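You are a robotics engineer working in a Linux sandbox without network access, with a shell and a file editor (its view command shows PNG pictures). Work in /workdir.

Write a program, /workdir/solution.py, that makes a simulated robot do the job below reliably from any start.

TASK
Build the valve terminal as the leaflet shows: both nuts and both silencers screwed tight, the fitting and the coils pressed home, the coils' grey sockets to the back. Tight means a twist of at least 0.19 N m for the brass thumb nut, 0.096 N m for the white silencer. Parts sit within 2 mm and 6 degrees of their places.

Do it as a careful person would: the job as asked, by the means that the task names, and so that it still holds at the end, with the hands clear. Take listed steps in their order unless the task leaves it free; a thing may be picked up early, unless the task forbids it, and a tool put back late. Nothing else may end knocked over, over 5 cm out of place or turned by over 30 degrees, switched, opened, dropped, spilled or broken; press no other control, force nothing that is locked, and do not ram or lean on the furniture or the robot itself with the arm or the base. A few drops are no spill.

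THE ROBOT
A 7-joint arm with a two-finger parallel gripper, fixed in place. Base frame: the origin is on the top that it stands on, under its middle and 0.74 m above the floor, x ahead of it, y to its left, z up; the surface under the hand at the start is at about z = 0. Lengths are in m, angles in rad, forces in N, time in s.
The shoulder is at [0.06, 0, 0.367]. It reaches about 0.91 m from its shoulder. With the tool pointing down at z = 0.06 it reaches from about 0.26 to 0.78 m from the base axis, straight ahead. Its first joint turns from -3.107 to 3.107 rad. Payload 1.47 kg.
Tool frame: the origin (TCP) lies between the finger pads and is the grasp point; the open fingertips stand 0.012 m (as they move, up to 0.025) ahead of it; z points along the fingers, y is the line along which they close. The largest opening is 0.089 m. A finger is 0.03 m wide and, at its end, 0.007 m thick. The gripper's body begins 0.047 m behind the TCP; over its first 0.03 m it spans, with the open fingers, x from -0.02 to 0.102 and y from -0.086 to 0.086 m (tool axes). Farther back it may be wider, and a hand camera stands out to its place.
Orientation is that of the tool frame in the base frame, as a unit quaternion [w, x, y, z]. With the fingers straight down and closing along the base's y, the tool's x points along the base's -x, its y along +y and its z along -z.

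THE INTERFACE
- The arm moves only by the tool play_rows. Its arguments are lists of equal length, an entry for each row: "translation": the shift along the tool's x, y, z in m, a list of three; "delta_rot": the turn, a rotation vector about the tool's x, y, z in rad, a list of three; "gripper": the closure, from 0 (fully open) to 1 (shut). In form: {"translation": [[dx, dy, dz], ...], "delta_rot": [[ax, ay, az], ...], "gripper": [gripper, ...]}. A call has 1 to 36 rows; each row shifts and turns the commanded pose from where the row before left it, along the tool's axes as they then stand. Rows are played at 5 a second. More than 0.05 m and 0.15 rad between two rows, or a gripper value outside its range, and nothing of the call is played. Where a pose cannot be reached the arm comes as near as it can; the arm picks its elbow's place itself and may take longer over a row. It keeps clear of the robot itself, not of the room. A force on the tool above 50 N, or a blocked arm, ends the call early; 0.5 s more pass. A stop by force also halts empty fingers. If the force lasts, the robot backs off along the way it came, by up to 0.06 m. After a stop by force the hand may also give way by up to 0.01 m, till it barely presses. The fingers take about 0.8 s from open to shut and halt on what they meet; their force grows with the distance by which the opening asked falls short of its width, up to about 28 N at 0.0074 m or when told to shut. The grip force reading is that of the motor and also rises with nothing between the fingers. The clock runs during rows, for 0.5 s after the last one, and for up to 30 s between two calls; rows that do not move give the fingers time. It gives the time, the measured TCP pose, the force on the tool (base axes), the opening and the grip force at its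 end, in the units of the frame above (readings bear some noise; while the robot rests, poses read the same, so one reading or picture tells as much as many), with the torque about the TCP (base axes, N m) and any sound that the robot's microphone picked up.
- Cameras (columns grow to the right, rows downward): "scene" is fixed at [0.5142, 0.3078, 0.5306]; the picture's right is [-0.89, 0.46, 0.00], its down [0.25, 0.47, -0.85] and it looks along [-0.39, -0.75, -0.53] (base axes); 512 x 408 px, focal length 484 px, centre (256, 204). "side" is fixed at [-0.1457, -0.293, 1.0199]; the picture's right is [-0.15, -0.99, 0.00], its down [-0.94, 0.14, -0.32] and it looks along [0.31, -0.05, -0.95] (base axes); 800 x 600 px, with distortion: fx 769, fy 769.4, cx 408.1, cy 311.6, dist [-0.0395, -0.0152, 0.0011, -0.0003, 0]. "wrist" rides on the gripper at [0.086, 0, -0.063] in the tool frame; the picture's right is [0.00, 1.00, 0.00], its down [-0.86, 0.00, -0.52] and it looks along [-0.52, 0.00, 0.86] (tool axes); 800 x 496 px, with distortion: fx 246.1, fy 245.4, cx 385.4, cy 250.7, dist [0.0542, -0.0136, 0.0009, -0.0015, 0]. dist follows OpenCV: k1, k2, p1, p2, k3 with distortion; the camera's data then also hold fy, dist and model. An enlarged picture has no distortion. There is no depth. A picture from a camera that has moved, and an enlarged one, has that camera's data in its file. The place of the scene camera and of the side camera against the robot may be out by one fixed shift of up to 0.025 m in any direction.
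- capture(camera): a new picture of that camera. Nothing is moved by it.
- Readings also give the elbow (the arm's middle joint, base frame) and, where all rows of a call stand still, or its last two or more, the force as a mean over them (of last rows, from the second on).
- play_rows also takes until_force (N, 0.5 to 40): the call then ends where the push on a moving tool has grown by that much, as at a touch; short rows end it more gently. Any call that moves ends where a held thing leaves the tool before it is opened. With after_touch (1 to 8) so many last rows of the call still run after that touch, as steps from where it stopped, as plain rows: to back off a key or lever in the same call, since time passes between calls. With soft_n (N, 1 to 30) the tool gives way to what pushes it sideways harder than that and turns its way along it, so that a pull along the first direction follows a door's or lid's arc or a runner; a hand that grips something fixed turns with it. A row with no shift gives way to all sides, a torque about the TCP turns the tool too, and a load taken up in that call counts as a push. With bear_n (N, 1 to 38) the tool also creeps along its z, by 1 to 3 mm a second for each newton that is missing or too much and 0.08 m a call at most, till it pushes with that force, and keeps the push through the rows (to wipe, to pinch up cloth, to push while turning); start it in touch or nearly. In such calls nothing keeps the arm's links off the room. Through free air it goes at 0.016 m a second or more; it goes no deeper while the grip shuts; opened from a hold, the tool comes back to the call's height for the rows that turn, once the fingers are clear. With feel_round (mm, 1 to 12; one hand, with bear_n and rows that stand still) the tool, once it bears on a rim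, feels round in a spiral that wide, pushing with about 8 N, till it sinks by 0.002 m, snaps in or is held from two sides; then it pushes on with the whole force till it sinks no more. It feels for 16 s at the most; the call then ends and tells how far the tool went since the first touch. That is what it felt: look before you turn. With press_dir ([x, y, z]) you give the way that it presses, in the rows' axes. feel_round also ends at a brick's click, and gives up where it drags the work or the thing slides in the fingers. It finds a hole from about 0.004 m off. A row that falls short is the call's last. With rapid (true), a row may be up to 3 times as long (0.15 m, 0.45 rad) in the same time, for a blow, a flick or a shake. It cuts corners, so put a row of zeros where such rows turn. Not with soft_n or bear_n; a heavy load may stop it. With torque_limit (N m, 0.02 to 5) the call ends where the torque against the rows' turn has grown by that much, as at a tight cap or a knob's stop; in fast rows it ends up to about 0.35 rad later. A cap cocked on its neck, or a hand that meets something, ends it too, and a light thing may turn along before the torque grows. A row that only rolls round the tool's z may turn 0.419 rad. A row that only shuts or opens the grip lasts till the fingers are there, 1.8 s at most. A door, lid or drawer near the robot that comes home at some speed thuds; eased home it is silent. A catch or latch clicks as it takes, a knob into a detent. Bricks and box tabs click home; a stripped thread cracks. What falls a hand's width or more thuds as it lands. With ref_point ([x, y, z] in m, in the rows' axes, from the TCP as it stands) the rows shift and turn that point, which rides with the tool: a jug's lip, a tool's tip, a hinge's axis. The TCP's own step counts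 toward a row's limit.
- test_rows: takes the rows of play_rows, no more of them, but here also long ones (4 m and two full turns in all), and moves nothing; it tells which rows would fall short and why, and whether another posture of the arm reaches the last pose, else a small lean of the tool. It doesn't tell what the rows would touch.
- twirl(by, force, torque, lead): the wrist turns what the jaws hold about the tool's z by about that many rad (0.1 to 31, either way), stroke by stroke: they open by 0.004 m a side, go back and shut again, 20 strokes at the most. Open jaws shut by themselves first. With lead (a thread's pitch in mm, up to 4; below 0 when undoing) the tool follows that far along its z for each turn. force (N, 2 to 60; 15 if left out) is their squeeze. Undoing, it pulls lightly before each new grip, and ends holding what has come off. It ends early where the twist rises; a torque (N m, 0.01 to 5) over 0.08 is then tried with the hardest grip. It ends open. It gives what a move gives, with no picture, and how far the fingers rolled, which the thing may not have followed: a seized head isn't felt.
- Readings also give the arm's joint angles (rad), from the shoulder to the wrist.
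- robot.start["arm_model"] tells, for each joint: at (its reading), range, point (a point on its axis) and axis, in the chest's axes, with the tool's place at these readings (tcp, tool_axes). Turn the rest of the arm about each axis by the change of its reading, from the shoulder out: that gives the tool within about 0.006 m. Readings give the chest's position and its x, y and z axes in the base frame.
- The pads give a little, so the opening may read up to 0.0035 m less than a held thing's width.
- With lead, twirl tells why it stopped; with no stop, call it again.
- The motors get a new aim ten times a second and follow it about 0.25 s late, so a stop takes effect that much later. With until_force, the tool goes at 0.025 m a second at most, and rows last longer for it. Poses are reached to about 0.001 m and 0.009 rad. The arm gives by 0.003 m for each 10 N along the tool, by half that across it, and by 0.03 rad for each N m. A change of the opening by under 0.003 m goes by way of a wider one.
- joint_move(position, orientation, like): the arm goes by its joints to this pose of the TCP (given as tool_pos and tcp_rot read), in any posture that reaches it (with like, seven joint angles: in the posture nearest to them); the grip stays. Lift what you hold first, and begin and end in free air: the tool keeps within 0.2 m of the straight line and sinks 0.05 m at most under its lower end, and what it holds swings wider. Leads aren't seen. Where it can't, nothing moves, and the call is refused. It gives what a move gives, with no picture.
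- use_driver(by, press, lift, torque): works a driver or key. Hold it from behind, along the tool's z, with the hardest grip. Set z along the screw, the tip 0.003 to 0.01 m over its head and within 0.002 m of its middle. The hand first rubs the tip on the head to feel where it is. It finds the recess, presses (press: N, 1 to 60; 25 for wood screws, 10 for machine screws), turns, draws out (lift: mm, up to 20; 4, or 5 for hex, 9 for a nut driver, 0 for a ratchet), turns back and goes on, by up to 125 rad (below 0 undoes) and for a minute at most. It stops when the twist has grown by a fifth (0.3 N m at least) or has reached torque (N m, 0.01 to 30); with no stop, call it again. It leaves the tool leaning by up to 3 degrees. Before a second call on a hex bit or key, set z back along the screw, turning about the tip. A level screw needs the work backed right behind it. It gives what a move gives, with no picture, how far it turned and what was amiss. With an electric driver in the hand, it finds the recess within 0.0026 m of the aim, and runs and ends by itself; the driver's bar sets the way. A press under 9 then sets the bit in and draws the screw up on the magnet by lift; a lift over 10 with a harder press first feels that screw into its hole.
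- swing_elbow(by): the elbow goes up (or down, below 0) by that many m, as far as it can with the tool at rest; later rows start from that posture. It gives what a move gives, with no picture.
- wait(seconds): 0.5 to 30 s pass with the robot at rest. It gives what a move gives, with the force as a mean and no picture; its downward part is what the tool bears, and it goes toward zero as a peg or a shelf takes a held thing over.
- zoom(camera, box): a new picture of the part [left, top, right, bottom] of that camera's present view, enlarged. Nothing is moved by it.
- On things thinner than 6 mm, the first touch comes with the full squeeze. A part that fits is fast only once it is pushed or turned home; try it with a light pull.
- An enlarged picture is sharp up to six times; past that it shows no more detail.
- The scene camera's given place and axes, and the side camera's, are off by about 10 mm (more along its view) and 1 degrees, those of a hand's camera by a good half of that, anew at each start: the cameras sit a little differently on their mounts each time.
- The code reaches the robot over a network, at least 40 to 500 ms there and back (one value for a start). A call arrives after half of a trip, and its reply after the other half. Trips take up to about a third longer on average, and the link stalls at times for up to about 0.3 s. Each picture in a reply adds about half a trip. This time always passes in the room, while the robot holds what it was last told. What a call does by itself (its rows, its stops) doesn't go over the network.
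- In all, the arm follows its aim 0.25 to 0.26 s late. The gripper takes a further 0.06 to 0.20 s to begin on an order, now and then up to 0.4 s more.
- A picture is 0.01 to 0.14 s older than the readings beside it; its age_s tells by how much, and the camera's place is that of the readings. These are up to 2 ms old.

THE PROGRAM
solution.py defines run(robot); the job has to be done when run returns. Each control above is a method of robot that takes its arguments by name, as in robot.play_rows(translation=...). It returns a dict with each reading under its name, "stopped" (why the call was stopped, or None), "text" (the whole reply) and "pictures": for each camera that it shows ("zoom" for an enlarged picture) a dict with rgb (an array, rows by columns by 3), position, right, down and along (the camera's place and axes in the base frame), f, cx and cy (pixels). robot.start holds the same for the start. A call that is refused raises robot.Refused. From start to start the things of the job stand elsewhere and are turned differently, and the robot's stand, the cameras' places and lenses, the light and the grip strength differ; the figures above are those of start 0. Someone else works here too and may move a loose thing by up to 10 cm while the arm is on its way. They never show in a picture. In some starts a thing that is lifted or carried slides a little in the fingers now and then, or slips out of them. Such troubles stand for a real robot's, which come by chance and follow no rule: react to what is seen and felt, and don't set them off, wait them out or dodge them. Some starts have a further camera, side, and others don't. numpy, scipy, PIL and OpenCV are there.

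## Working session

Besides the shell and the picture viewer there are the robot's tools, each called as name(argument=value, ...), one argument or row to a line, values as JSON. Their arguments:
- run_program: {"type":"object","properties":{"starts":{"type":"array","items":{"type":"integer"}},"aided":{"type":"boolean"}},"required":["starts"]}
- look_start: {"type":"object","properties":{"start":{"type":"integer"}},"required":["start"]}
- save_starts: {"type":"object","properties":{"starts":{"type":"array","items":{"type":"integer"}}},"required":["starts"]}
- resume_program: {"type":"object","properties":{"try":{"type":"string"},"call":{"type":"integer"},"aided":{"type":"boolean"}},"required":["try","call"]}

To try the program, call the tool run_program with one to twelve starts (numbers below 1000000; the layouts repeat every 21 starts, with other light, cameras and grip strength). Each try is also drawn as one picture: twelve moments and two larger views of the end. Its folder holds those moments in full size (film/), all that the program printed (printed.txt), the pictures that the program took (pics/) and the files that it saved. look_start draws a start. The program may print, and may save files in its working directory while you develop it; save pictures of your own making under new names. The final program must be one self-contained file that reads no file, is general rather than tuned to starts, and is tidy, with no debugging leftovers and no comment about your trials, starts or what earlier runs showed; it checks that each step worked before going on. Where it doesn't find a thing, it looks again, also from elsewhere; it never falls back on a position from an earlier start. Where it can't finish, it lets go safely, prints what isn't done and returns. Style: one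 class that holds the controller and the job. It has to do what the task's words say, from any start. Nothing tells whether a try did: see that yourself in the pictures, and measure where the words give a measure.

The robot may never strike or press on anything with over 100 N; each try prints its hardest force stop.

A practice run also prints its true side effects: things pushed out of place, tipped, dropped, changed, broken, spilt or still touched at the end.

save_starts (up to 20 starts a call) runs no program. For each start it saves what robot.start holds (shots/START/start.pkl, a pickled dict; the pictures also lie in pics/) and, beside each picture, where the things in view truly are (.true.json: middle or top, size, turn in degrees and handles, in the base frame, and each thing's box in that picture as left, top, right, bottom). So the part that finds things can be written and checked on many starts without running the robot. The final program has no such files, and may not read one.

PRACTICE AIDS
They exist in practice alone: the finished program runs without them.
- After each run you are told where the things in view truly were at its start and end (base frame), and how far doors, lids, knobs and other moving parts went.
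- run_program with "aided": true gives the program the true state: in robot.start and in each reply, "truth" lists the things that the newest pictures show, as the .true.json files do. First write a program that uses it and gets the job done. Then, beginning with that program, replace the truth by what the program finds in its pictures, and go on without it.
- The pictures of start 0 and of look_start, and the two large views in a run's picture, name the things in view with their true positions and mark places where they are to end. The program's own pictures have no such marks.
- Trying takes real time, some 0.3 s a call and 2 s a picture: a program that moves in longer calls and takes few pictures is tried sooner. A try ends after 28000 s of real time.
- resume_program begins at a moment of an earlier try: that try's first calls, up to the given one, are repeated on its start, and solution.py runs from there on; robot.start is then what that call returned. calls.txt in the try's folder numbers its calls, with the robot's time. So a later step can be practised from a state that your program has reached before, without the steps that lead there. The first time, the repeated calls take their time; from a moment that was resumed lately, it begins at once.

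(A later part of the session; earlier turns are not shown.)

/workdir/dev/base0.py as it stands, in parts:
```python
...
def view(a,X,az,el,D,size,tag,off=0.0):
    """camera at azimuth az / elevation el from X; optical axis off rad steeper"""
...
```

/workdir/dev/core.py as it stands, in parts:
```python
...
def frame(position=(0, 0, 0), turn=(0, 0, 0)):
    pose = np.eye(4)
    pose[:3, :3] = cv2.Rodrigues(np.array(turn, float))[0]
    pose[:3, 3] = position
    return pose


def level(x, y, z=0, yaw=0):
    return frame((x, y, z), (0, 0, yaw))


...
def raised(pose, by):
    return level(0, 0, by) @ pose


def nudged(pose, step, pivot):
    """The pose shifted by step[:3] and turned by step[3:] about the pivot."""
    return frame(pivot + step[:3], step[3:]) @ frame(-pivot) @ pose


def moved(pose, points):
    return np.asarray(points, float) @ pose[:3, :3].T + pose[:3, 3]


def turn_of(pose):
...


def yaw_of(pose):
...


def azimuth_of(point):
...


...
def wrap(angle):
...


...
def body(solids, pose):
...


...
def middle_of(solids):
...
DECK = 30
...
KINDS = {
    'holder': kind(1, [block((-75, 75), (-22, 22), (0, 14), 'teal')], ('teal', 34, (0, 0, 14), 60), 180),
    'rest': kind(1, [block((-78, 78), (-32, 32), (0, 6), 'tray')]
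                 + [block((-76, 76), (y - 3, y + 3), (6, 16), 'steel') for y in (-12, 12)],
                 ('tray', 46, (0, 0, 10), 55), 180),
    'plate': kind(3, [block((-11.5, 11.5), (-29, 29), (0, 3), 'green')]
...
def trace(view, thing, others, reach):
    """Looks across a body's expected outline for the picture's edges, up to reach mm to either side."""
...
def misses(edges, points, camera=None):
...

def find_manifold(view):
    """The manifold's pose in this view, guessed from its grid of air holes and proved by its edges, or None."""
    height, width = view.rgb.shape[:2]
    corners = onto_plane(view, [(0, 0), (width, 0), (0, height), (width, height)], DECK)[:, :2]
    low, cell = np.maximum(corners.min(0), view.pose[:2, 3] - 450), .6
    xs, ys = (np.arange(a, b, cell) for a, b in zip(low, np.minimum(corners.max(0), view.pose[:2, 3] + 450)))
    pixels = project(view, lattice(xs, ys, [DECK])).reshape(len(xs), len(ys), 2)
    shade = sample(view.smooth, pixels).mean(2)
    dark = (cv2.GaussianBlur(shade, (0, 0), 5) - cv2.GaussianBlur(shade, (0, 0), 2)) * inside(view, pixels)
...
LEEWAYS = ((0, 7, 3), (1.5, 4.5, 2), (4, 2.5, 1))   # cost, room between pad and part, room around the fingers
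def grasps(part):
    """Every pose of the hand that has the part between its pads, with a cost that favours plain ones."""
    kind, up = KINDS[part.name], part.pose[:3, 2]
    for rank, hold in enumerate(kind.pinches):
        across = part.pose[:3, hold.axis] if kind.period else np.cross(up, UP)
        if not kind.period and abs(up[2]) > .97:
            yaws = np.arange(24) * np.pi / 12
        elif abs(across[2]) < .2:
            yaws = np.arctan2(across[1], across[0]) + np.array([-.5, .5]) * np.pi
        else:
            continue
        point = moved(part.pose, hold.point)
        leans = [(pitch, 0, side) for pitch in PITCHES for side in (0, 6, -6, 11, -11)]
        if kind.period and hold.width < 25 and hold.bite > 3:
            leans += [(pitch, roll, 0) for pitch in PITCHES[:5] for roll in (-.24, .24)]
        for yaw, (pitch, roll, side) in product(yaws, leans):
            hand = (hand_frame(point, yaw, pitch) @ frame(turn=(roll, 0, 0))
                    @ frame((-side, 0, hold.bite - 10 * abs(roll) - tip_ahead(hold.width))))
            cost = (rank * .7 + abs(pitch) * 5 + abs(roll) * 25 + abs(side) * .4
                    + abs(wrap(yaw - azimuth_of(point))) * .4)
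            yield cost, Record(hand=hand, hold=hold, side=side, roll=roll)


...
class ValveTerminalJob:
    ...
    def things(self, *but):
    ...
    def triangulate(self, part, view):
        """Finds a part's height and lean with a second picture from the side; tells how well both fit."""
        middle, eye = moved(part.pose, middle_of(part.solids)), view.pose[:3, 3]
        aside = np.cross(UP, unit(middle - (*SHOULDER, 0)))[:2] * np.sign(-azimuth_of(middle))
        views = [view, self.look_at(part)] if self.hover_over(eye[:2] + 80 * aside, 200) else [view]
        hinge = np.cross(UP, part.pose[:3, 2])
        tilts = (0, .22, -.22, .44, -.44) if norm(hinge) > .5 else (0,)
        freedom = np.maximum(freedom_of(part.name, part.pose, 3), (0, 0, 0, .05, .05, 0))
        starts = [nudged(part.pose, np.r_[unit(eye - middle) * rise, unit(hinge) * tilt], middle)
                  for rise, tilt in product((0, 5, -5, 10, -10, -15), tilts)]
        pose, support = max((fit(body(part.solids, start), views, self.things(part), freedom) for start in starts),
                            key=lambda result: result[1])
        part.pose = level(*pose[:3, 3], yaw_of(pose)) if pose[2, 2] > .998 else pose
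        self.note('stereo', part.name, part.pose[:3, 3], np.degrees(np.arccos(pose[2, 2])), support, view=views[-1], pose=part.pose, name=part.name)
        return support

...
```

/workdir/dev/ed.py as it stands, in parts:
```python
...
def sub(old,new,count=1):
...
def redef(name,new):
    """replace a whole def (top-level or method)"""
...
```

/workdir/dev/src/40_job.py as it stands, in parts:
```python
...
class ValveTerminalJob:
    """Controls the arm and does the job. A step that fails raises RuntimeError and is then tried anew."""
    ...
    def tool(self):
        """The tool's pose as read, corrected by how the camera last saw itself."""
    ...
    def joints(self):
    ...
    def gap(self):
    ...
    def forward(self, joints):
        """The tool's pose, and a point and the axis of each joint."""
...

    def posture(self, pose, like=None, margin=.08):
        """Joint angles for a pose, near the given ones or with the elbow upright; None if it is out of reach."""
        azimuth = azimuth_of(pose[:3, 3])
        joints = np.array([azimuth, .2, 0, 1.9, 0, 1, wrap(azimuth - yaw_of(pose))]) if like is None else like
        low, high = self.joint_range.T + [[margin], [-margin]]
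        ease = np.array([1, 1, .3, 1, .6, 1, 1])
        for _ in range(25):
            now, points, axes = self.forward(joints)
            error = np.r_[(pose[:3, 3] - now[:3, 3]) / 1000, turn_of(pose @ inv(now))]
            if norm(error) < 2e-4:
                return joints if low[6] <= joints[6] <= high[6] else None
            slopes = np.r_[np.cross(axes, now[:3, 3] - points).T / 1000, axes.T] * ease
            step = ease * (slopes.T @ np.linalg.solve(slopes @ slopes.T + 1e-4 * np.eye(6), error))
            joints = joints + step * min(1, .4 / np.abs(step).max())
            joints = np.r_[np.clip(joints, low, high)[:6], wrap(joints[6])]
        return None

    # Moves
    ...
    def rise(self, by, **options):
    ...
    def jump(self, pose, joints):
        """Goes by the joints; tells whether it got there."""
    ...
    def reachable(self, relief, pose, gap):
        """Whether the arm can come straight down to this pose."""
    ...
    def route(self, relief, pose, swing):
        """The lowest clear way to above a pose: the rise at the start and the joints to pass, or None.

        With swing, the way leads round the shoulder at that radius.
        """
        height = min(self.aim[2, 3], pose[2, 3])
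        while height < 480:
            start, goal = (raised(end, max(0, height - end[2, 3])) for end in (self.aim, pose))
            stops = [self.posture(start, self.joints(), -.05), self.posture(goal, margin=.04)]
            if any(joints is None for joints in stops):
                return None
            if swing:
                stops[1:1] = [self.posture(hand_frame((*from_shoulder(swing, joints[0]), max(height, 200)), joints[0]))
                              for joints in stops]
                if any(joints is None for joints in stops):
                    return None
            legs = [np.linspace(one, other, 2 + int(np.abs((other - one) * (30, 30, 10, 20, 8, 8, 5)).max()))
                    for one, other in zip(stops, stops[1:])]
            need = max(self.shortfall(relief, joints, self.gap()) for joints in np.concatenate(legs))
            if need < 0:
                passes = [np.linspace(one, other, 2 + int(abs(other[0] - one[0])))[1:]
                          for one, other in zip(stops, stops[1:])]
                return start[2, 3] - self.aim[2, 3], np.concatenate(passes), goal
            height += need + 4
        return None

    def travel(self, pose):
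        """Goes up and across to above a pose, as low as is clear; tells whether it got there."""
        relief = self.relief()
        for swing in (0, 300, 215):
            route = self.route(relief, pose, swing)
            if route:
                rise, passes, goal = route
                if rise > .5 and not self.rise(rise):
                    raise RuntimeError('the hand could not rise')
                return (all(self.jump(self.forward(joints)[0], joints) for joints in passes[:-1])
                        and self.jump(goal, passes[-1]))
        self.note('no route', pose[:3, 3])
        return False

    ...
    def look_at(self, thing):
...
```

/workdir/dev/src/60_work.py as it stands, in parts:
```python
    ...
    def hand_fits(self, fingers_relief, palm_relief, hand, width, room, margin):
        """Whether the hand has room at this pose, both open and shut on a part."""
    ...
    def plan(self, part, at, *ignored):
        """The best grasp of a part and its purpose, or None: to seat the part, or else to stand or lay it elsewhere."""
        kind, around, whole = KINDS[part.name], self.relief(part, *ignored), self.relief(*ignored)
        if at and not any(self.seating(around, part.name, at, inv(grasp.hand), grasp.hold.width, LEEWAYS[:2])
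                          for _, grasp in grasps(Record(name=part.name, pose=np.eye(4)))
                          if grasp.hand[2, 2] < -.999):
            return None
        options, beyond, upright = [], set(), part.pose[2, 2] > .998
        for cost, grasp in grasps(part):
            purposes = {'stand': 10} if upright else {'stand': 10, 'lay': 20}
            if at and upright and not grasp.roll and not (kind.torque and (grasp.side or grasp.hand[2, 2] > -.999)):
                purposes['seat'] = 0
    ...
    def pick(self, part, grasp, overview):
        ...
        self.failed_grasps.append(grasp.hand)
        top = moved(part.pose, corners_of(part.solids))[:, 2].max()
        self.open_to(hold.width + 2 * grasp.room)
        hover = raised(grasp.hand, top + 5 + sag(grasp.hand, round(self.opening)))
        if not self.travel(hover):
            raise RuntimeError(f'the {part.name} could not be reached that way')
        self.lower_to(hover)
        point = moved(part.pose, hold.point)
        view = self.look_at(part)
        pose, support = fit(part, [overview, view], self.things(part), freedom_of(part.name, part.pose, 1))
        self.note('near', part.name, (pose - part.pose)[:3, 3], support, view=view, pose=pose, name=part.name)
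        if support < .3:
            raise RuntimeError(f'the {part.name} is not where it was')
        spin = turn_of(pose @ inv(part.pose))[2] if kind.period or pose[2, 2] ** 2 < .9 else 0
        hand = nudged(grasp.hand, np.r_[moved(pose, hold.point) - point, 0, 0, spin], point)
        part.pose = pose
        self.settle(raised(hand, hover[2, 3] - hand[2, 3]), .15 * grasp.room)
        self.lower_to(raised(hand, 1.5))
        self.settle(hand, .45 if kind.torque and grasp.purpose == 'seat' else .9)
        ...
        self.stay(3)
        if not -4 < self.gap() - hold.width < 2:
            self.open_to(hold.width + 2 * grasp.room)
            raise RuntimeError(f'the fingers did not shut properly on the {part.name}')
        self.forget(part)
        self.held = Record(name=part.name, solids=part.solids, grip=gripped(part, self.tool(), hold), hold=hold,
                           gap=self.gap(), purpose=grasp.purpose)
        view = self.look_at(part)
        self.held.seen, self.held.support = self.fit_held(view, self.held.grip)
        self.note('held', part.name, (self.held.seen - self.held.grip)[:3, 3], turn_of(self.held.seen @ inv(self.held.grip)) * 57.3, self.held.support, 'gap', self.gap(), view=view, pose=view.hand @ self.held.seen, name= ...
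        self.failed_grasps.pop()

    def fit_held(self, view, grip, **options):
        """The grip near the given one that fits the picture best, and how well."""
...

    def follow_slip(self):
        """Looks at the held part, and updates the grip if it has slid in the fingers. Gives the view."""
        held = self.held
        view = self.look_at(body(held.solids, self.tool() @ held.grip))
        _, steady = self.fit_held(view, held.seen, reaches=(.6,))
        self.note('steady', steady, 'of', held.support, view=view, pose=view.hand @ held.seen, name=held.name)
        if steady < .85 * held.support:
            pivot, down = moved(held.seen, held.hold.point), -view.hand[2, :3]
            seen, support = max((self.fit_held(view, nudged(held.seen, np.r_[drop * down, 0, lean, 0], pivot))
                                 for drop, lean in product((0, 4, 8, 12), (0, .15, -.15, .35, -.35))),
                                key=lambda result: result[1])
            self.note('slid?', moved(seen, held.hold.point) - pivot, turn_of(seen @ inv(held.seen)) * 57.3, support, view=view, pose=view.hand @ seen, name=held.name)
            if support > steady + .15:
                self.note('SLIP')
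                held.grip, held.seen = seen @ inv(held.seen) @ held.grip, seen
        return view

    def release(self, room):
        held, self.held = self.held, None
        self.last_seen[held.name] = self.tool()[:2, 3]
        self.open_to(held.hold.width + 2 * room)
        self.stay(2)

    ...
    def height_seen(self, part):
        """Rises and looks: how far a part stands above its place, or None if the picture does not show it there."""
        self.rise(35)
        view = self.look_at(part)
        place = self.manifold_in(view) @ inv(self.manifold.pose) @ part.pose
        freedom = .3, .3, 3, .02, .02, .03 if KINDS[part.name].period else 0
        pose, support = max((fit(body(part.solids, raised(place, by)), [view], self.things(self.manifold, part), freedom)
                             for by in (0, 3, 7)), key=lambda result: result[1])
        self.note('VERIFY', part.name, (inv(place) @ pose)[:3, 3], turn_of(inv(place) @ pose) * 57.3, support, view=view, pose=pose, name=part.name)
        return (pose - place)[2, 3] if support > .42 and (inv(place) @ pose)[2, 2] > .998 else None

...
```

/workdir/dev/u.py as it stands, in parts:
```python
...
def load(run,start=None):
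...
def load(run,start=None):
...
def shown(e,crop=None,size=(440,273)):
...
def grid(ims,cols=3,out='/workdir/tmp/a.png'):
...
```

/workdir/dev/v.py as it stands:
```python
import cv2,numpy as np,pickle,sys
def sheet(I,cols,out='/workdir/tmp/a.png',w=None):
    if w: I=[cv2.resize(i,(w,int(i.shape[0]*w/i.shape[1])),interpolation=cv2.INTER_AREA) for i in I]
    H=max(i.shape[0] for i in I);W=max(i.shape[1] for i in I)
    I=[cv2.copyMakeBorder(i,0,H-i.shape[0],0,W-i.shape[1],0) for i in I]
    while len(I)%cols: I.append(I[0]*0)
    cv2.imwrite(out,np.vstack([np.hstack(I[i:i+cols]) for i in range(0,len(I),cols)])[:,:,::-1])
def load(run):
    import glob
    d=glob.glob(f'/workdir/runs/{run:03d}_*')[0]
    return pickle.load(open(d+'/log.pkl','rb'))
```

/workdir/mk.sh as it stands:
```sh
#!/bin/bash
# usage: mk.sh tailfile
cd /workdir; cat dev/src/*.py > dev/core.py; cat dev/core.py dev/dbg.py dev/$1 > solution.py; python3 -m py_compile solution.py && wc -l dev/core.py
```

View /workdir/tmp/a.png

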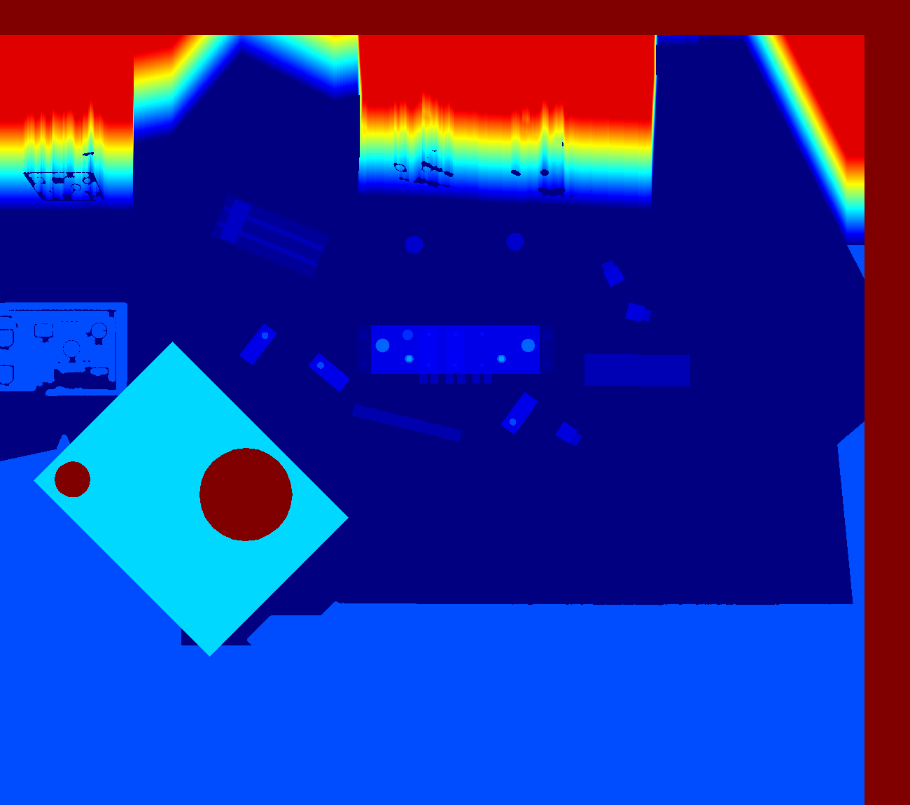

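```bash
cd /workdir; for s in 7 2 5; do echo == $s; grep -v found runs/019_start$s/trace.txt | cut -c1-230 | grep -B7 -A4 TROUBLE; done; grep -h -E "SLIP|FELT|PRESSED|slid|refused|no route" runs/019_start{7,2,5}/trace.txt | cut -c1-260
```

```text
== 7
[433] depth 6.005 need 3.2 [-0.24  0.4 ] [1.1, 0.4, 0.3]
[435] pushed 1.195 [-1.6, -0.8, 4.3] False
[439] VERIFY plate [ 0.12  0.35 -0.18] [0.03 0.63 0.18] 0.771
[447] inspect plate [334.45 140.94  16.01] 0.963
[447] plan plate 8.021 seat pitch 16.0 roll 0 side -11 room 7 width 23
[461] near plate [-0.06  0.02  0.03] 0.826
[473] held plate [-0.19  0.18 -0.78] [ 0.01  1.33 -0.03] 0.835 gap 22.9
[473] TROUBLE the plate cannot be put on as it sits in the fingers
[478] steady 0.588 of 0.835
[478] slid? [-1.32  0.04  1.87] [-0.   -2.86  0.03] 0.735
[488] set down plate [471.03  60.36   3.52] 1.0 4.103
[494] inspect plate [470.57  60.18  -0.01] 0.967
--
[1333] depth 11.355 need 7.0 [-0.39 -0.46] [-0.2, -0.5, -0.9]
[1336] > play_rows [443.03 -57.67 101.27] [-0.9, 1.2, 2.6] 22.6 None ['heard: snap']
[1336] pushed -1.055 [-0.9, 1.2, 2.6] True
[1340] VERIFY coil [ 0.38  0.04 -1.05] [0.24 0.33 1.28] 0.713
[1348] inspect coil [ 771.24 -365.3     0.05] 0.788
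[1348] plan coil 7.518 seat pitch 33.0 roll 0 side -11 room 7 width 22.6
[1357] near coil [ 0.02 -0.    0.36] 0.0
[1357] TROUBLE the coil is not where it was
[1362] still coil 0.1
[1365] inspect coil [ 694.15 -452.03    0.05] 0.821
[1365] plan coil 3.828 seat pitch 16.0 roll 0 side -6 room 7 width 22.6
[1373] near coil [-0.09 -0.07  0.23] 0.693
== 2
[432] depth 7.986 need 3.2 [-0.7   0.14] [0.7, -0.2, -0.5]
[433] pushed 0.714 [-1.6, 0.8, 5.4] False
[437] VERIFY plate [ 0.14 -0.34  0.15] [-0.1   0.79 -0.12] 0.717
[444] inspect plate [245.23 113.39  16.01] 0.967
[444] plan plate 1.907 seat pitch -8.0 roll 0 side 0 room 7 width 58
[455] near plate [-0.1  -0.13  0.04] 0.633
[466] held plate [-0.44 -0.05  0.04] [ 0.13 -0.28 -0.06] 0.892 gap 58.0
[466] TROUBLE the plate cannot be put on as it sits in the fingers
[470] steady 0.633 of 0.892
[470] slid? [ 1.5   0.02 11.39] [ 0.07 36.55 -0.04] 0.839
[470] SLIP
[479] set down plate [285.55 258.55   5.65] 1.0 8.65
[487] inspect plate [204.55 148.75  16.01] 0.959
[487] plan plate 7.89 seat pitch -25.0 roll 0 side 11 room 7 width 58
[499] near plate [-0.06 -0.02  0.14] 0.838
[510] held plate [-0.14 -0.11  0.43] [-0.1   0.35  0.15] 0.926 gap 57.7
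[510] TROUBLE the plate cannot be put on as it sits in the fingers
[516] steady 0.788 of 0.926
[526] set down plate [ 313.67 -278.89    5.73] 1.0 5.756
[531] inspect plate [ 313.38 -279.06    0.04] 0.963
[531] plan plate 0.701 seat pitch 0.0 roll 0 side 0 room 7 width 58
== 5
[842] twirl 0.225 [430.77 168.28 110.46] ['fingers rolled: 15.533', 'strokes: 6']
[868] twirl 0.225 [431.27 168.48 109.96] ['fingers rolled: 2.548', 'strokes: 3', 'stopped: the twist at the wrist rose to the torque asked for']
[892] twirl 0.252 [431.37 168.58 109.56] ['fingers rolled: 1.204', 'strokes: 3']
[893] VERIFY nut [ 0.02 -0.09 -0.31] [0.06 0.25 0.  ] 0.893
[899] inspect nut [ 106.74 -180.81    0.05] 0.875
[899] plan nut 11.4 stand pitch -16.0 roll 0 side 0 room 7 width 24.7
[908] near nut [-0.    0.    0.19] 0.0
[908] TROUBLE the nut is not where it was
[914] still nut 0.1
[923] inspect nut [ 193.81 -163.7    -0.03] 0.958
[923] plan nut 10.738 stand pitch -8.0 roll 0 side 0 room 7 width 24.7
[933] near nut [ 0.23  0.16 -0.17] 0.75
[46] refused [ 216.21 -153.93  321.93] [-1.01 -0.93 -0.03  2.78  0.24  1.34 -1.8 ] it found no way there; nothing moved
[478] slid? [-1.32  0.04  1.87] [-0.   -2.86  0.03] 0.735
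[522] slid? [-0.36  0.11  0.47] [ 0.03  0.16 -0.02] 0.816
[574] slid? [-0.1   0.03  0.29] [-0.04  1.76  0.03] 0.695
[714] slid? [-1.11 -0.03  0.57] [ 0.49  2.81 -0.17] 0.552
[760] slid? [-0.32 -0.06  3.48] [-0.01  2.21  0.33] 0.723
[760] SLIP
[793] PRESSED bar -0.035 [0.2, -0.1, 1.1] False
[1425] PRESSED coil 0.131 [-0.4, -0.3, 2.9] True
[43] refused [ 216.87 -155.61  322.04] [-1.01 -0.92 -0.03  2.77  0.24  1.34 -1.79] it found no way there; nothing moved
[424] slid? [-0.23  0.03  0.19] [ 0.22  1.26 -0.14] 0.816
[470] slid? [ 1.5   0.02 11.39] [ 0.07 36.55 -0.04] 0.839
[470] SLIP
[601] slid? [-0.    0.05  0.28] [ 0.08  1.24 -0.03] 0.688
[713] slid? [-0.3   0.05  0.1 ] [-0.06  2.34  0.04] 0.707
[808] FELT 2.9 [0.54 0.42] stopped in row 5: it sank and bears again, or is held from two sides; the commanded pose is now the measured one ['the tool went since the first touch: [0.0005, 0.0004, -0.0013]', 'chest position: [-0.0001, 0.0, 0.367]', 'chest axes:
[57] refused [ 161.7  -265.82  321.91] [-1.38 -0.66 -0.02  2.65  0.27  1.18 -1.72] it found no way there; nothing moved
[504] slid? [-0.79 -0.07  0.55] [-0.11 -0.82  0.23] 0.88
[504] SLIP
[621] slid? [-0.12  0.08  0.09] [-0.15  2.03  0.03] 0.731
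[719] FELT 1.964 [ 0.18 -0.29] stopped in row 5: it sank and bears again, or is held from two sides; the commanded pose is now the measured one ['the tool went since the first touch: [0.0002, -0.0003, -0.0008]', 'chest position: [-0.0, 0.0001, 0.3669]', 'chest
[988] FELT 2.073 [-0.07 -0.15] stopped in row 5: it sank and bears again, or is held from two sides; the commanded pose is now the measured one ['the tool went since the first touch: [-0.0001, 0.0001, -0.0003]', 'chest position: [-0.0, 0.0001, 0.3669]', 'chest
```

```bash
cd /workdir; cat > tmp/r6.py <<'E'
exec(open('/workdir/dev/u.py').read())
ims=[]
for s,ts in ((2,(466,470)),(7,(760,)),(5,(504,))):
    L=load(19,s)['log']
    for i,e in enumerate(L):
        if e['tag'][0]=='slid?' and round(e['clock']) in ts:
            h=[x for x in L[:i] if x['tag'][0]=='held'][-1]
            ims+=[shown(x,None,(520,322)) for x in (h,L[i-1],e)]
grid(ims,3)
E
python3 tmp/r6.py; grep -v found runs/019_start7/trace.txt | cut -c1-200 | sed -n '/inspect bar/,/inspect nut/p' | head -20;  grep -v found runs/019_start5/trace.txt | cut -c1-200 | grep -B5 -A7 SLIP
```

```text
[738] inspect bar [581.93 -39.92   0.05] 0.951
[738] plan bar 0.946 seat pitch 0.0 roll 0 side 0 room 7 width 16
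[747] near bar [-0.21  0.01  0.06] 0.594
[754] held bar [ 0.2   0.32 -1.6 ] [ 0.07  0.39 -0.15] 0.688 gap 15.9
[760] steady 0.524 of 0.688
[760] slid? [-0.32 -0.06  3.48] [-0.01  2.21  0.33] 0.723
[760] SLIP
[764] steady 0.723 of 0.688
[764] seat [ 0.2  -0.11  0.31] [ 0.03 -0.03 -0.07] 0.519
[774] depth 10.905 need 6.0 [0.17 0.97] [-0.4, -0.7, -0.5]
[777] pushed -1.605 [-0.4, -0.1, -1.1] False
[781] VERIFY bar [0.05 0.36 3.9 ] [-0.57 -1.15  0.52] 0.603
[793] PRESSED bar -0.035 [0.2, -0.1, 1.1] False
[800] inspect nut [486.84 -65.94   0.04] 0.698
[480] plan blue valve 14.967 stand pitch 45.0 roll 0 side 0 room 7 width 23
[490] near blue valve [0.04 0.11 0.09] 0.651
[498] held blue valve [-0.27 -0.23  0.67] [0.11 0.27 0.08] 0.837 gap 22.8
[504] steady 0.705 of 0.837
[504] slid? [-0.79 -0.07  0.55] [-0.11 -0.82  0.23] 0.88
[504] SLIP
[515] set down blue valve [421.75 317.37   0.4 ] 1.0 0
[521] inspect blue valve [421.49 317.77   0.08] 0.881
[521] plan blue valve 0.628 seat pitch 0.0 roll 0 side 0 room 7 width 58
[527] near blue valve [ 0.04  0.1  -0.47] 0.732
[535] held blue valve [ 0.1  -0.18  0.3 ] [-0.2   0.95  0.07] 0.85 gap 58.2
[542] steady 0.822 of 0.85
[542] seat [ 0.16 -0.39  0.06] [-0.04  0.    0.17] 0.505
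```

View /workdir/tmp/a.png

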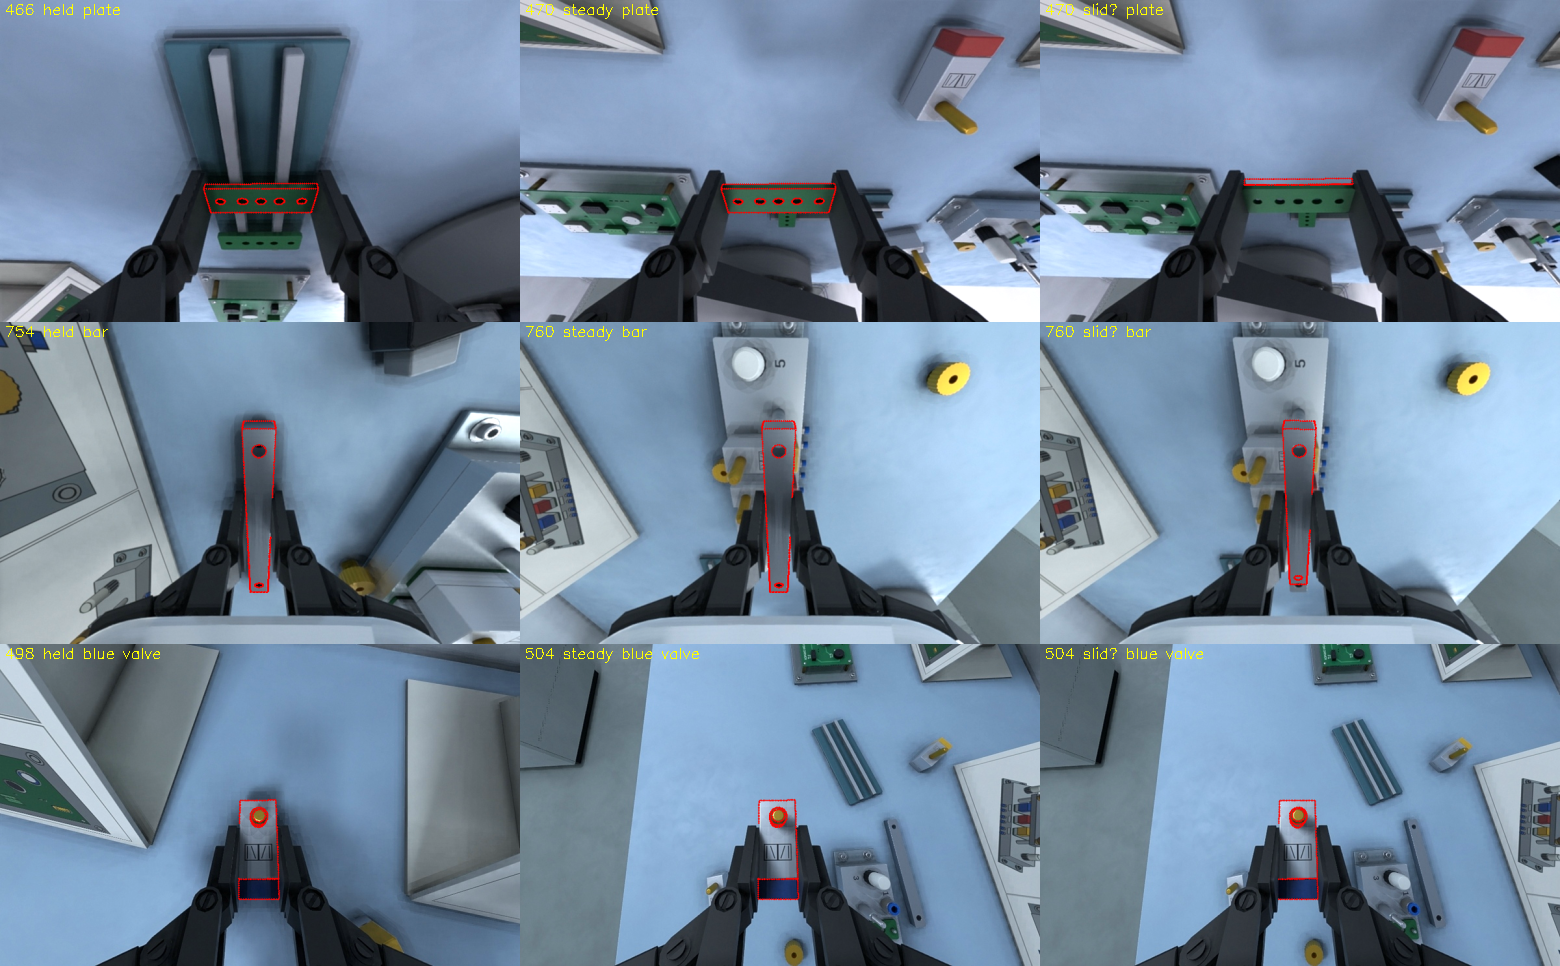

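```bash
cd /workdir; cat > tmp/e.py <<'E'
exec(open('/workdir/dev/ed.py').read())
redef('fit','''
def fit(thing, views, others, freedom, axes=np.eye(3), reaches=(2.5, 1.8, 1.2, .8, .6, .6), crosswise=False):
    """Fits a body to the edges in the views; freedom bounds its shifts and turns along the given axes.

    Gives the pose and the share of the expected outline that the least convincing picture bears out. With crosswise,
    only edges that run across the picture count, as only these tell of a change in height, and the share is one of
    the outline expected at first.
    """
    pivot = moved(thing.pose, middle_of(thing.solids))
    basis = np.kron(np.eye(2), axes) * freedom
    state, pose, support = np.zeros(6), thing.pose, 0
    for reach in reaches:
        traced = [trace(view, body(thing.solids, pose), others, reach) for view in views]
        traced = [edges for edges in traced if edges]
        if not traced:
            return pose, 0

        def errors(trial):
            change = nudged(thing.pose, basis @ trial, pivot) @ inv(pose)
            return np.concatenate([misses(edges, moved(change, edges.points)) for edges in traced])

        heed = np.concatenate([edges.normals[:, 1] ** (4 * crosswise) for edges in traced])
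        weights = heed * np.concatenate([edges.weights for edges in traced])
        error = errors(state)
        slopes = np.array([errors(state + step) - error for step in np.eye(6) * .01]).T / .01
        change = np.zeros(6)
        for _ in range(6):
            trust = weights / (1 + ((error + slopes @ change) / (reach / 3)) ** 2)
            change = -np.linalg.solve(slopes.T * trust @ slopes + np.eye(6), slopes.T * trust @ error + state)
        state += change
        pose = nudged(thing.pose, basis @ state, pivot)
        tolerance = max(.35, .8 / min(edges.scale for edges in traced))
        borne = weights * (np.abs(error + slopes @ change) < tolerance)
        firsts = np.cumsum([0] + [len(edges.points) for edges in traced[:-1]])
        support = (np.add.reduceat(borne, firsts) / np.add.reduceat(heed, firsts)).min()
    return pose, support
''')
sub('''    only edges that run across the picture count, as only these tell of a change in height, and the share is one of
    the outline expected at first.
''','''    only edges that run across the picture count, as only these tell of a change in height.
''')
E
python3 tmp/e.py; cat > tmp/r7.py <<'E'
exec(open('/workdir/dev/u.py').read())
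def fh(sol,view,grip,free=(1,.5,3,.01,.08,.01),**o):
    pose,s=fit(body(sol,view.hand@grip),[view],[],free,view.hand[:3,:3],crosswise=True,**o); return inv(view.hand)@pose,s
for s in (7,2,5):
    L=load(19,s)['log']
    for i,e in enumerate(L):
        if e['tag'][0]=='steady':
            k=[k for k in range(i) if L[k]['tag'][0]=='held'][-1]; h=L[k]; sol=KINDS[h['name']].solids
            seen=inv(h['view'].hand)@h['pose']; g=seen.copy(); g[:3,3]-=h['tag'][2]; g[:3,:3]=frame(turn=-h['tag'][3]/57.3)[:3,:3]@seen[:3,:3]
            F=(.5,.1,2,.002,.04,.002)
            s0,b=fh(sol,h['view'],g,F); _,st=fh(sol,e['view'],s0,np.zeros(6),reaches=(.6,)); s1,b1=fh(sol,e['view'],g,F)
            off=[fh(sol,e['view'],frame((0,0,-d))@s0,np.zeros(6),reaches=(.6,))[1] for d in (.7,1.5,3)]
            m=middle_of(sol)
            print(s,round(e['clock']),h['name'][:8].ljust(8),'base',(moved(s0,m)-moved(g,m))[[0,2]],round(turn_of(s0@inv(g))[1]*57.3,1),round(b,2),'steady',round(st,2),'new',(moved(s1,m)-moved(s0,m))[[0,2]],round(turn_of(s1@inv(s0))[1]*57.3,1),round(b1,2),'off',np.array(off))
E
time python3 tmp/r7.py
```

```text
7 126 fitting  base [0.03 0.13] 0.7 0.8 steady 0.8 new [-0.02 -0.11] -0.5 0.8 off [0.36 0.22 0.39]
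7 177 silencer base [-0.1  -0.02] -0.2 0.74 steady 0.64 new [ 0.03 -0.07] -0.1 0.6 off [0.34 0.09 0.17]
7 303 silencer base [-0.09 -0.2 ] -0.1 0.7 steady 0.7 new [ 0.09 -0.27] -0.1 0.7 off [0.31 0.21 0.23]
7 428 plate    base [-0.01 -0.27] -0.2 0.86 steady 0.6 new [-0.06  0.04] 1.5 0.75 off [0.31 0.1  0.18]
7 478 plate    base [-0.14 -0.84] 1.3 0.81 steady 0.57 new [0.14 0.42] -1.4 0.67 off [0.24 0.06 0.1 ]
7 522 plate    base [-0.09  0.03] 1.1 0.85 steady 0.69 new [-0.02 -0.04] 0.2 0.74 off [0.35 0.07 0.33]
7 574 plate    base [-0.11 -0.71] 1.1 0.91 steady 0.53 new [0.02 0.19] -0.0 0.51 off [0.27 0.15 0.33]
7 619 blue val base [ 0.04 -0.66] 1.8 0.78 steady 0.63 new [-0.17  0.34] -2.0 0.65 off [0.51 0.16 0.14]
7 669 red valv base [0.1  0.29] 0.9 0.71 steady 0.69 new [-0.11  0.39] -0.8 0.72 off [0.21 0.1  0.09]
7 714 yellow v base [ 0.11 -0.43] 0.2 0.71 steady 0.31 new [0.18 0.24] -0.4 0.46 off [0.12 0.3  0.13]
7 760 bar      base [-0.16 -1.12] 0.1 0.61 steady 0.61 new [-0.06 -0.11] 0.1 0.64 off [0.43 0.15 0.18]
7 764 bar      base [-0.16 -1.12] 0.1 0.61 steady 0.57 new [-0.04 -0.21] 0.1 0.58 off [0.42 0.19 0.13]
7 826 nut      base [-0.01 -0.17] -0.1 0.93 steady 0.85 new [-0.04 -0.  ] -0.2 0.86 off [0.35 0.16 0.23]
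7 863 nut      base [-0.02 -0.12] -0.0 0.95 steady 0.8 new [-0.02  0.02] 0.3 0.85 off [0.39 0.08 0.19]
7 1108 nut      base [-0.08 -0.24] 0.5 0.96 steady 0.85 new [-0.02 -0.02] -0.2 0.86 off [0.34 0.09 0.21]
7 1323 coil     base [-0.15 -0.11] -0.4 0.86 steady 0.92 new [-0.    0.11] 0.1 0.93 off [0.27 0.18 0.23]
7 1390 coil     base [-0.03  0.06] -1.5 0.66 steady 0.58 new [-0.14  0.21] 3.1 0.76 off [0.39 0.47 0.14]
7 1454 coil     base [0.12 0.04] 0.2 0.91 steady 0.89 new [-0.12 -0.03] -0.4 0.92 off [0.3  0.31 0.17]
7 1494 coil     base [ 0.01 -0.28] 0.7 0.63 steady 0.7 new [-0.07  0.11] -0.7 0.69 off [0.4  0.13 0.12]
2 112 fitting  base [ 0.   -0.12] 0.1 0.83 steady 0.74 new [-0.01 -0.06] -0.1 0.77 off [0.3  0.2  0.32]
2 155 silencer base [-0.07 -0.25] -0.1 0.7 steady 0.69 new [-0.04  0.17] 0.3 0.72 off [0.26 0.15 0.16]
2 266 silencer base [-0.05  0.42] -0.3 0.65 steady 0.62 new [0.   0.05] 0.1 0.64 off [0.33 0.09 0.15]
2 303 silencer base [-0.07  0.18] 0.2 0.77 steady 0.75 new [ 0.04 -0.06] -0.3 0.74 off [0.32 0.12 0.23]
2 424 plate    base [-0.04 -0.39] 0.1 0.75 steady 0.6 new [-0.05 -0.02] 1.1 0.56 off [0.31 0.13 0.17]
2 470 plate    base [-0.02 -0.32] -0.1 0.89 steady 0.67 new [-0.07 -0.13] 0.4 0.82 off [0.4  0.06 0.22]
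2 516 plate    base [-0.    0.32] 0.3 0.9 steady 0.75 new [-0.05 -0.2 ] 0.4 0.74 off [0.56 0.17 0.05]
2 553 plate    base [-0.07 -0.11] 0.6 0.79 steady 0.62 new [-0.04  0.02] 0.5 0.74 off [0.3  0.11 0.32]
2 601 plate    base [-0.07 -0.06] 0.8 0.76 steady 0.56 new [-0.   -0.04] -0.2 0.59 off [0.32 0.13 0.36]
2 639 blue val base [ 0.07 -0.04] 0.2 0.76 steady 0.68 new [ 0.05 -0.03] 0.2 0.65 off [0.32 0.13 0.1 ]
2 679 red valv base [0.08 0.36] -0.0 0.61 steady 0.65 new [-0.09 -0.04] 0.1 0.64 off [0.49 0.25 0.14]
2 713 yellow v base [-0.15  0.27] -0.2 0.76 steady 0.62 new [ 0.19 -0.7 ] 1.8 0.71 off [0.26 0.19 0.14]
2 751 bar      base [-0.09 -0.1 ] 0.2 0.72 steady 0.67 new [-0.02 -0.35] 0.0 0.69 off [0.67 0.2  0.15]
2 789 nut      base [-0.    0.33] 0.2 0.98 steady 0.89 new [-0.06 -0.03] -0.2 0.89 off [0.36 0.08 0.14]
2 1012 nut      base [-0.    0.14] 0.1 0.98 steady 0.88 new [-0.05  0.  ] 0.0 0.88 off [0.37 0.07 0.15]
2 1211 coil     base [-0.04 -0.13] -0.3 0.86 steady 0.76 new [-0.01  0.05] 0.4 0.77 off [0.18 0.28 0.15]
2 1251 coil     base [ 0.03 -0.15] 0.1 0.85 steady 0.74 new [-0.07 -0.03] 0.0 0.7 off [0.33 0.26 0.15]
2 1293 coil     base [-0.11  0.16] -0.3 0.83 steady 0.93 new [-0.03  0.19] 0.0 0.98 off [0.36 0.33 0.38]
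5 124 fitting  base [-0.02 -0.08] 0.0 0.83 steady 0.72 new [-0.01 -0.06] -0.3 0.73 off [0.21 0.38 0.36]
5 166 silencer base [-0.07  0.02] -0.6 0.73 steady 0.64 new [-0.04  0.19] 0.2 0.73 off [0.27 0.2  0.25]
5 282 silencer base [-0.08  0.17] -0.1 0.72 steady 0.76 new [ 0.01 -0.03] -0.1 0.75 off [0.27 0.16 0.2 ]
5 394 plate    base [-0.04 -0.04] 0.5 0.97 steady 0.76 new [-0.02  0.04] 0.2 0.8 off [0.29 0.34 0.33]
5 429 plate    base [-0.06 -0.47] 0.3 0.94 steady 0.8 new [-0.02  0.11] 0.2 0.78 off [0.31 0.2  0.34]
5 467 plate    base [-0.08 -0.41] 0.5 0.94 steady 0.84 new [-0.01  0.12] 0.3 0.79 off [0.29 0.23 0.39]
5 504 blue val base [-0.11  0.4 ] 0.4 0.79 steady 0.67 new [-0.03  0.17] -0.3 0.75 off [0.34 0.46 0.17]
5 542 blue val base [0.14 0.04] 0.5 0.68 steady 0.71 new [-0.04 -0.02] 0.3 0.74 off [0.3  0.1  0.14]
5 584 red valv base [ 0.06 -0.06] -0.4 0.87 steady 0.8 new [-0.01 -0.07] 0.1 0.78 off [0.22 0.19 0.15]
5 621 yellow v base [0.07 0.04] -0.3 0.81 steady 0.57 new [-0.09 -0.1 ] 1.2 0.62 off [0.3  0.16 0.18]
5 663 bar      base [-0.06 -0.47] 0.5 0.78 steady 0.73 new [ 0.01 -0.08] -0.1 0.63 off [0.27 0.12 0.2 ]
5 708 nut      base [0.   0.74] 0.1 0.99 steady 0.91 new [-0.02  0.01] 0.1 0.92 off [0.27 0.07 0.13]
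5 944 nut      base [-0.06  0.33] 0.2 0.97 steady 0.91 new [ 0.01 -0.16] -0.5 0.95 off [0.36 0.14 0.17]
5 976 nut      base [ 0.01 -0.21] 0.0 0.98 steady 0.89 new [-0.03 -0.02] 0.0 0.92 off [0.22 0.07 0.13]
5 1185 coil     base [-0.13  0.33] -0.3 0.95 steady 0.96 new [-0.   -0.07] -0.1 0.95 off [0.26 0.23 0.26]
5 1228 coil     base [-0.11  0.01] -0.9 0.92 steady 0.83 new [-0.01  0.04] 0.5 0.79 off [0.37 0.4  0.31]
5 1269 coil     base [-0.08  0.06] 0.8 0.73 steady 0.7 new [0.03 0.05] -0.8 0.74 off [0.37 0.15 0.1 ]
real	0m29.818s
user	0m10.873s
sys	0m17.416s
```

```bash
cd /workdir; cat > tmp/e.py <<'E'
exec(open('/workdir/dev/ed.py').read())
redef('fit_held','')
redef('follow_slip','''
    def follow_slip(self):
        """Looks at the held part, and updates the grip if it has slid in the fingers. Gives the view."""
        held = self.held
        view = self.look_at(body(held.solids, self.tool() @ held.grip))

        def fitted(drop, lean, **options):
            start = nudged(held.grip, np.r_[-drop * view.hand[2, :3], 0, lean, 0], moved(held.grip, held.hold.point))
            pose, support = fit(body(held.solids, view.hand @ start), [view], [], (.5, .1, 2, .002, .04, .002),
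                                view.hand[:3, :3], crosswise=True, **options)
            return inv(view.hand) @ pose, support - .4 * abs(turn_of(inv(view.hand @ held.grip) @ pose)).max()

        _, steady = fitted(0, 0, reaches=(.8, .6))
        self.note('steady', steady, view=view, pose=view.hand @ held.grip, name=held.name)
        if steady < .55:
            grip, support = best_of(fitted(*slip) for slip in product((0, 3, 6, 9, 13), (0, .15, -.15, .35, -.35)))
            self.note('slid?', (grip - held.grip)[:3, 3], turn_of(grip @ inv(held.grip)) * 57.3, support, view=view, pose=view.hand @ grip, name=held.name)
            if support > steady + .15:
                self.note('SLIP')
                held.grip = grip
        return view
''')
sub('''def find_manifold(view):''','''def best_of(fits):
    return max(fits, key=lambda result: result[1])


def find_manifold(view):''')
sub('''        view = self.look_at(part)
        self.held.seen, self.held.support = self.fit_held(view, self.held.grip)
''','')
import re
s=open('/workdir/dev/src/60_work.py').read()
s=re.sub(r"        self.note\('held', part.name.*\n","        self.note('held', part.name, self.held.grip[:3, 3], 'gap', self.gap())\n",s)
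open('/workdir/dev/src/60_work.py','w').write(s)
sub('''        pose, support = max((fit(body(part.solids, raised(place, by)), [view], self.things(self.manifold, part), freedom)
                             for by in (0, 3, 7)), key=lambda result: result[1])''','''        pose, support = best_of(fit(body(part.solids, raised(place, by)), [view], self.things(self.manifold, part),
                                    freedom, crosswise=True) for by in (0, 3, 7))''')
sub("freedom = .3, .3, 3, .02, .02, .03 if KINDS[part.name].period else 0","freedom = .1, .1, 2, .01, .01, .01 if KINDS[part.name].period else 0")
sub('''        pose, support = max((fit(body(part.solids, start), views, self.things(part), freedom) for start in starts),
                            key=lambda result: result[1])''','''        pose, support = best_of(fit(body(part.solids, start), views, self.things(part), freedom) for start in starts)''')
redef('seating','''
    def seating(self, relief, name, at, grip, width, strict=False):
        """The best seat pose for a part held like this and the room that the fingers have to open there, or None.

        Planning is strict, so that the grip may come out a little different.
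        """
        kind, options = KINDS[name], []
        early = 3.5 if kind.snaps or kind.torque else min(kind.entered - kind.seated + .5, 6.3)
        for yaw in np.arange(0, 2 * np.pi - .01, kind.period or np.pi / 8):
            seat = level(*at, kind.seated, yaw)
            hand = raised(self.manifold.pose @ seat @ inv(grip), early + 1.5 * (not strict))
            twist = abs(wrap(yaw_of(hand) - azimuth_of(hand[:3, 3])))
            options += [(cost + twist, seat, hand, room, margin) for cost, room, margin in LEEWAYS[:3 - strict]]
        for _, seat, hand, room, margin in sorted(options, key=lambda option: option[0]):
            if self.hand_fits(relief, relief, hand, width, room, margin) and self.reachable(relief, hand, width):
                return seat, room
        return None
''')
sub("LEEWAYS[:2])","strict=True)",2)
sub('''    for rank, hold in enumerate(kind.pinches):
        across''','''    for rank, hold in enumerate(kind.pinches):
        if hold.bite < 1 and 5 < part.pose[2, 3] < DECK - 5:
            continue
        across''')
sub('''    def posture(self, pose, like=None, margin=.08):''','''    def posture(self, pose, like=None, margin=.08, slack=.003):''')
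sub('''            if norm(error) < 2e-4:
                return joints if low[6] <= joints[6] <= high[6] else None
''','''            if norm(error) < 2e-4:
                break
''')
sub('''wrap(joints[6])]
        return None
''','''wrap(joints[6])]
        return joints if norm(error) < slack and low[6] <= joints[6] <= high[6] else None
''')
sub("self.posture(start, self.joints(), -.05)","self.posture(start, self.joints(), -.1, slack=.05)")
sub("self.note('no route', pose[:3, 3])","self.note('no route', pose[:3, 3], self.joints(), self.aim[:3, 3])")
E
python3 tmp/e.py; cat > dev/t_post.py <<'E'
def run(robot):
    job = ValveTerminalJob(robot)
    job.rise(max(0, 385 - job.aim[2, 3]))
    for q1 in (-.2, -.5, -.8, -1.1, -1.4, -1.7, -2.0, .6):
        out = ''
        for q2 in (-.15, -.3, -.45, -.6, -.75, -.9, -1.05, -1.2):
            q = np.array([q1, q2, 0, 2.3 - .45 * q2, 0, 1.0, 0]); pose, pts, _ = job.forward(q)
            ok = job.jump(pose, q)
            out += f" {q2}:{'ok' if ok else 'NO'}"
            if not ok:
                out += f' elbow {pts[3].round()} tcp {pose[:3,3].round()}'; break
        print(q1, out)
    print(job.joint_points, job.joint_axes, job.joint_zero)
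E
./mk.sh t_post.py
```

```text
1560 dev/core.py
```

run_program(
  starts=[11],
)

```text
start 11: the program ran to its end; ended at 68 s after 59 calls; force stops 0; side effects: none; picture: runs/020_start11/film.png
truly, at the start (base frame, m): green seal plate middle [0.314, 0.035, 0.018], turned -72.0 degrees; blue valve middle [0.061, -0.165, 0.029], turned -53.0 degrees; green seal plate middle [0.331, -0.016, 0.018], turned -72.0 degrees; red valve middle [0.175, -0.162, 0.029], turned -39.0 degrees; green seal plate middle [0.347, -0.067, 0.018], turned -72.0 degrees; yellow valve middle [0.189, -0.048, 0.029], turned 174.0 degrees; clamp bar middle [0.15, -0.319, 0.006], turned -117.0 degrees; black solenoid coil middle [0.428, -0.514, 0.013], turned -76.0 degrees; black solenoid coil middle [0.35, -0.476, 0.013], turned 141.0 degrees; black solenoid coil middle [0.006, -0.509, 0.013], turned 57.0 degrees; brass thumb nut middle [0.375, -0.137, 0.011], turned 78.0 degrees; brass thumb nut middle [0.409, -0.456, 0.011], turned -63.0 degrees; white silencer middle [0.288, -0.561, 0.01], turned -72.0 degrees; white silencer middle [0.327, -0.348, 0.022], turned 1.0 degrees; blue supply fitting middle [0.06, -0.522, 0.014], turned -27.0 degrees; fitting holder middle [0.22, -0.565, 0.007], turned -88.0 degrees
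truly, at the end (base frame, m): green seal plate middle [0.314, 0.035, 0.018], turned -72.0 degrees; blue valve middle [0.061, -0.165, 0.029], turned -53.0 degrees; green seal plate middle [0.331, -0.016, 0.018], turned -72.0 degrees; red valve middle [0.175, -0.162, 0.029], turned -39.0 degrees; green seal plate middle [0.347, -0.067, 0.018], turned -72.0 degrees; yellow valve middle [0.189, -0.048, 0.029], turned 174.0 degrees; clamp bar middle [0.15, -0.319, 0.006], turned -117.0 degrees; black solenoid coil middle [0.428, -0.514, 0.013], turned -76.0 degrees; black solenoid coil middle [0.35, -0.476, 0.013], turned 141.0 degrees; black solenoid coil middle [0.006, -0.509, 0.013], turned 57.0 degrees; brass thumb nut middle [0.375, -0.137, 0.011], turned 78.0 degrees; brass thumb nut middle [0.409, -0.456, 0.011], turned -63.0 degrees; white silencer middle [0.288, -0.561, 0.01], turned -72.0 degrees; white silencer middle [0.327, -0.348, 0.022], turned 1.0 degrees; blue supply fitting middle [0.06, -0.522, 0.014], turned -27.0 degrees; seal rest middle [0.331, -0.016, 0.008], turned -72.0 degrees
-0.2  -0.15:ok -0.3:ok -0.45:ok -0.6:ok -0.75:ok -0.9:ok -1.05:ok -1.2:ok
-0.5  -0.15:ok -0.3:ok -0.45:ok -0.6:ok -0.75:ok -0.9:ok -1.05:ok -1.2:ok
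-0.8  -0.15:ok -0.3:ok -0.45:ok -0.6:ok -0.75:ok -0.9:ok -1.05:ok -1.2:NO elbow [-117.  182.  522.] tcp [ 254. -200.  396.]
-1.1  -0.15:ok -0.3:ok -0.45:ok -0.6:ok -0.75:NO elbow [-13. 144. 617.] tcp [ 207. -289.  364.]
-1.4  -0.15:ok -0.3:ok -0.45:ok -0.6:ok -0.75:NO elbow [ 32. 159. 617.] tcp [ 115. -319.  364.]
-1.7  -0.15:ok -0.3:ok -0.45:ok -0.6:ok -0.75:ok -0.9:ok -1.05:ok -1.2:ok
-2.0  -0.15:ok -0.3:ok -0.45:ok -0.6:ok -0.75:ok -0.9:ok -1.05:ok -1.2:ok
0.6  -0.15:ok -0.3:ok -0.45:ok -0.6:ok -0.75:ok -0.9:ok -1.05:ok -1.2:ok
[[  59.9    0.   367. ]
 [  59.9    0.   367. ]
 [  51.8  -40.   657.2]
 [  37.8  -90.1  649.9]
 [ -52.2 -409.4  534.7]
 [ -52.2 -409.4  534.7]
 [ -73.  -482.5  437.7]] [[ 0.    0.    1.  ]
 [ 0.98 -0.2   0.  ]
 [-0.03 -0.14  0.99]
 [ 0.96 -0.27 -0.01]
 [-0.23 -0.82 -0.53]
 [ 0.96 -0.27  0.  ]
 [ 0.    0.   -1.  ]] [-1.77  0.14 -0.07  1.99  0.01  1.01  1.29]
```

```bash
cd /workdir; ls runs/020_start11/film; python3 -c "
import cv2,glob,numpy as np
a=[cv2.imread(f) for f in sorted(glob.glob('runs/020_start11/film/*'))]
print([x.shape for x in a])
cv2.imwrite('tmp/a.png',np.hstack([cv2.resize(a[i],(640,480)) for i in (3,5)]))"
```

```text
00_0s.png
01_6s.png
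02_13s.png
03_19s.png
04_24s.png
05_30s.png
06_42s.png
07_48s.png
08_53s.png
09_61s.png
10_67s.png
11_68s.png
[(400, 640, 3), (400, 640, 3), (400, 640, 3), (400, 640, 3), (400, 640, 3), (400, 640, 3), (400, 640, 3), (400, 640, 3), (400, 640, 3), (400, 640, 3), (400, 640, 3), (400, 640, 3)]
```

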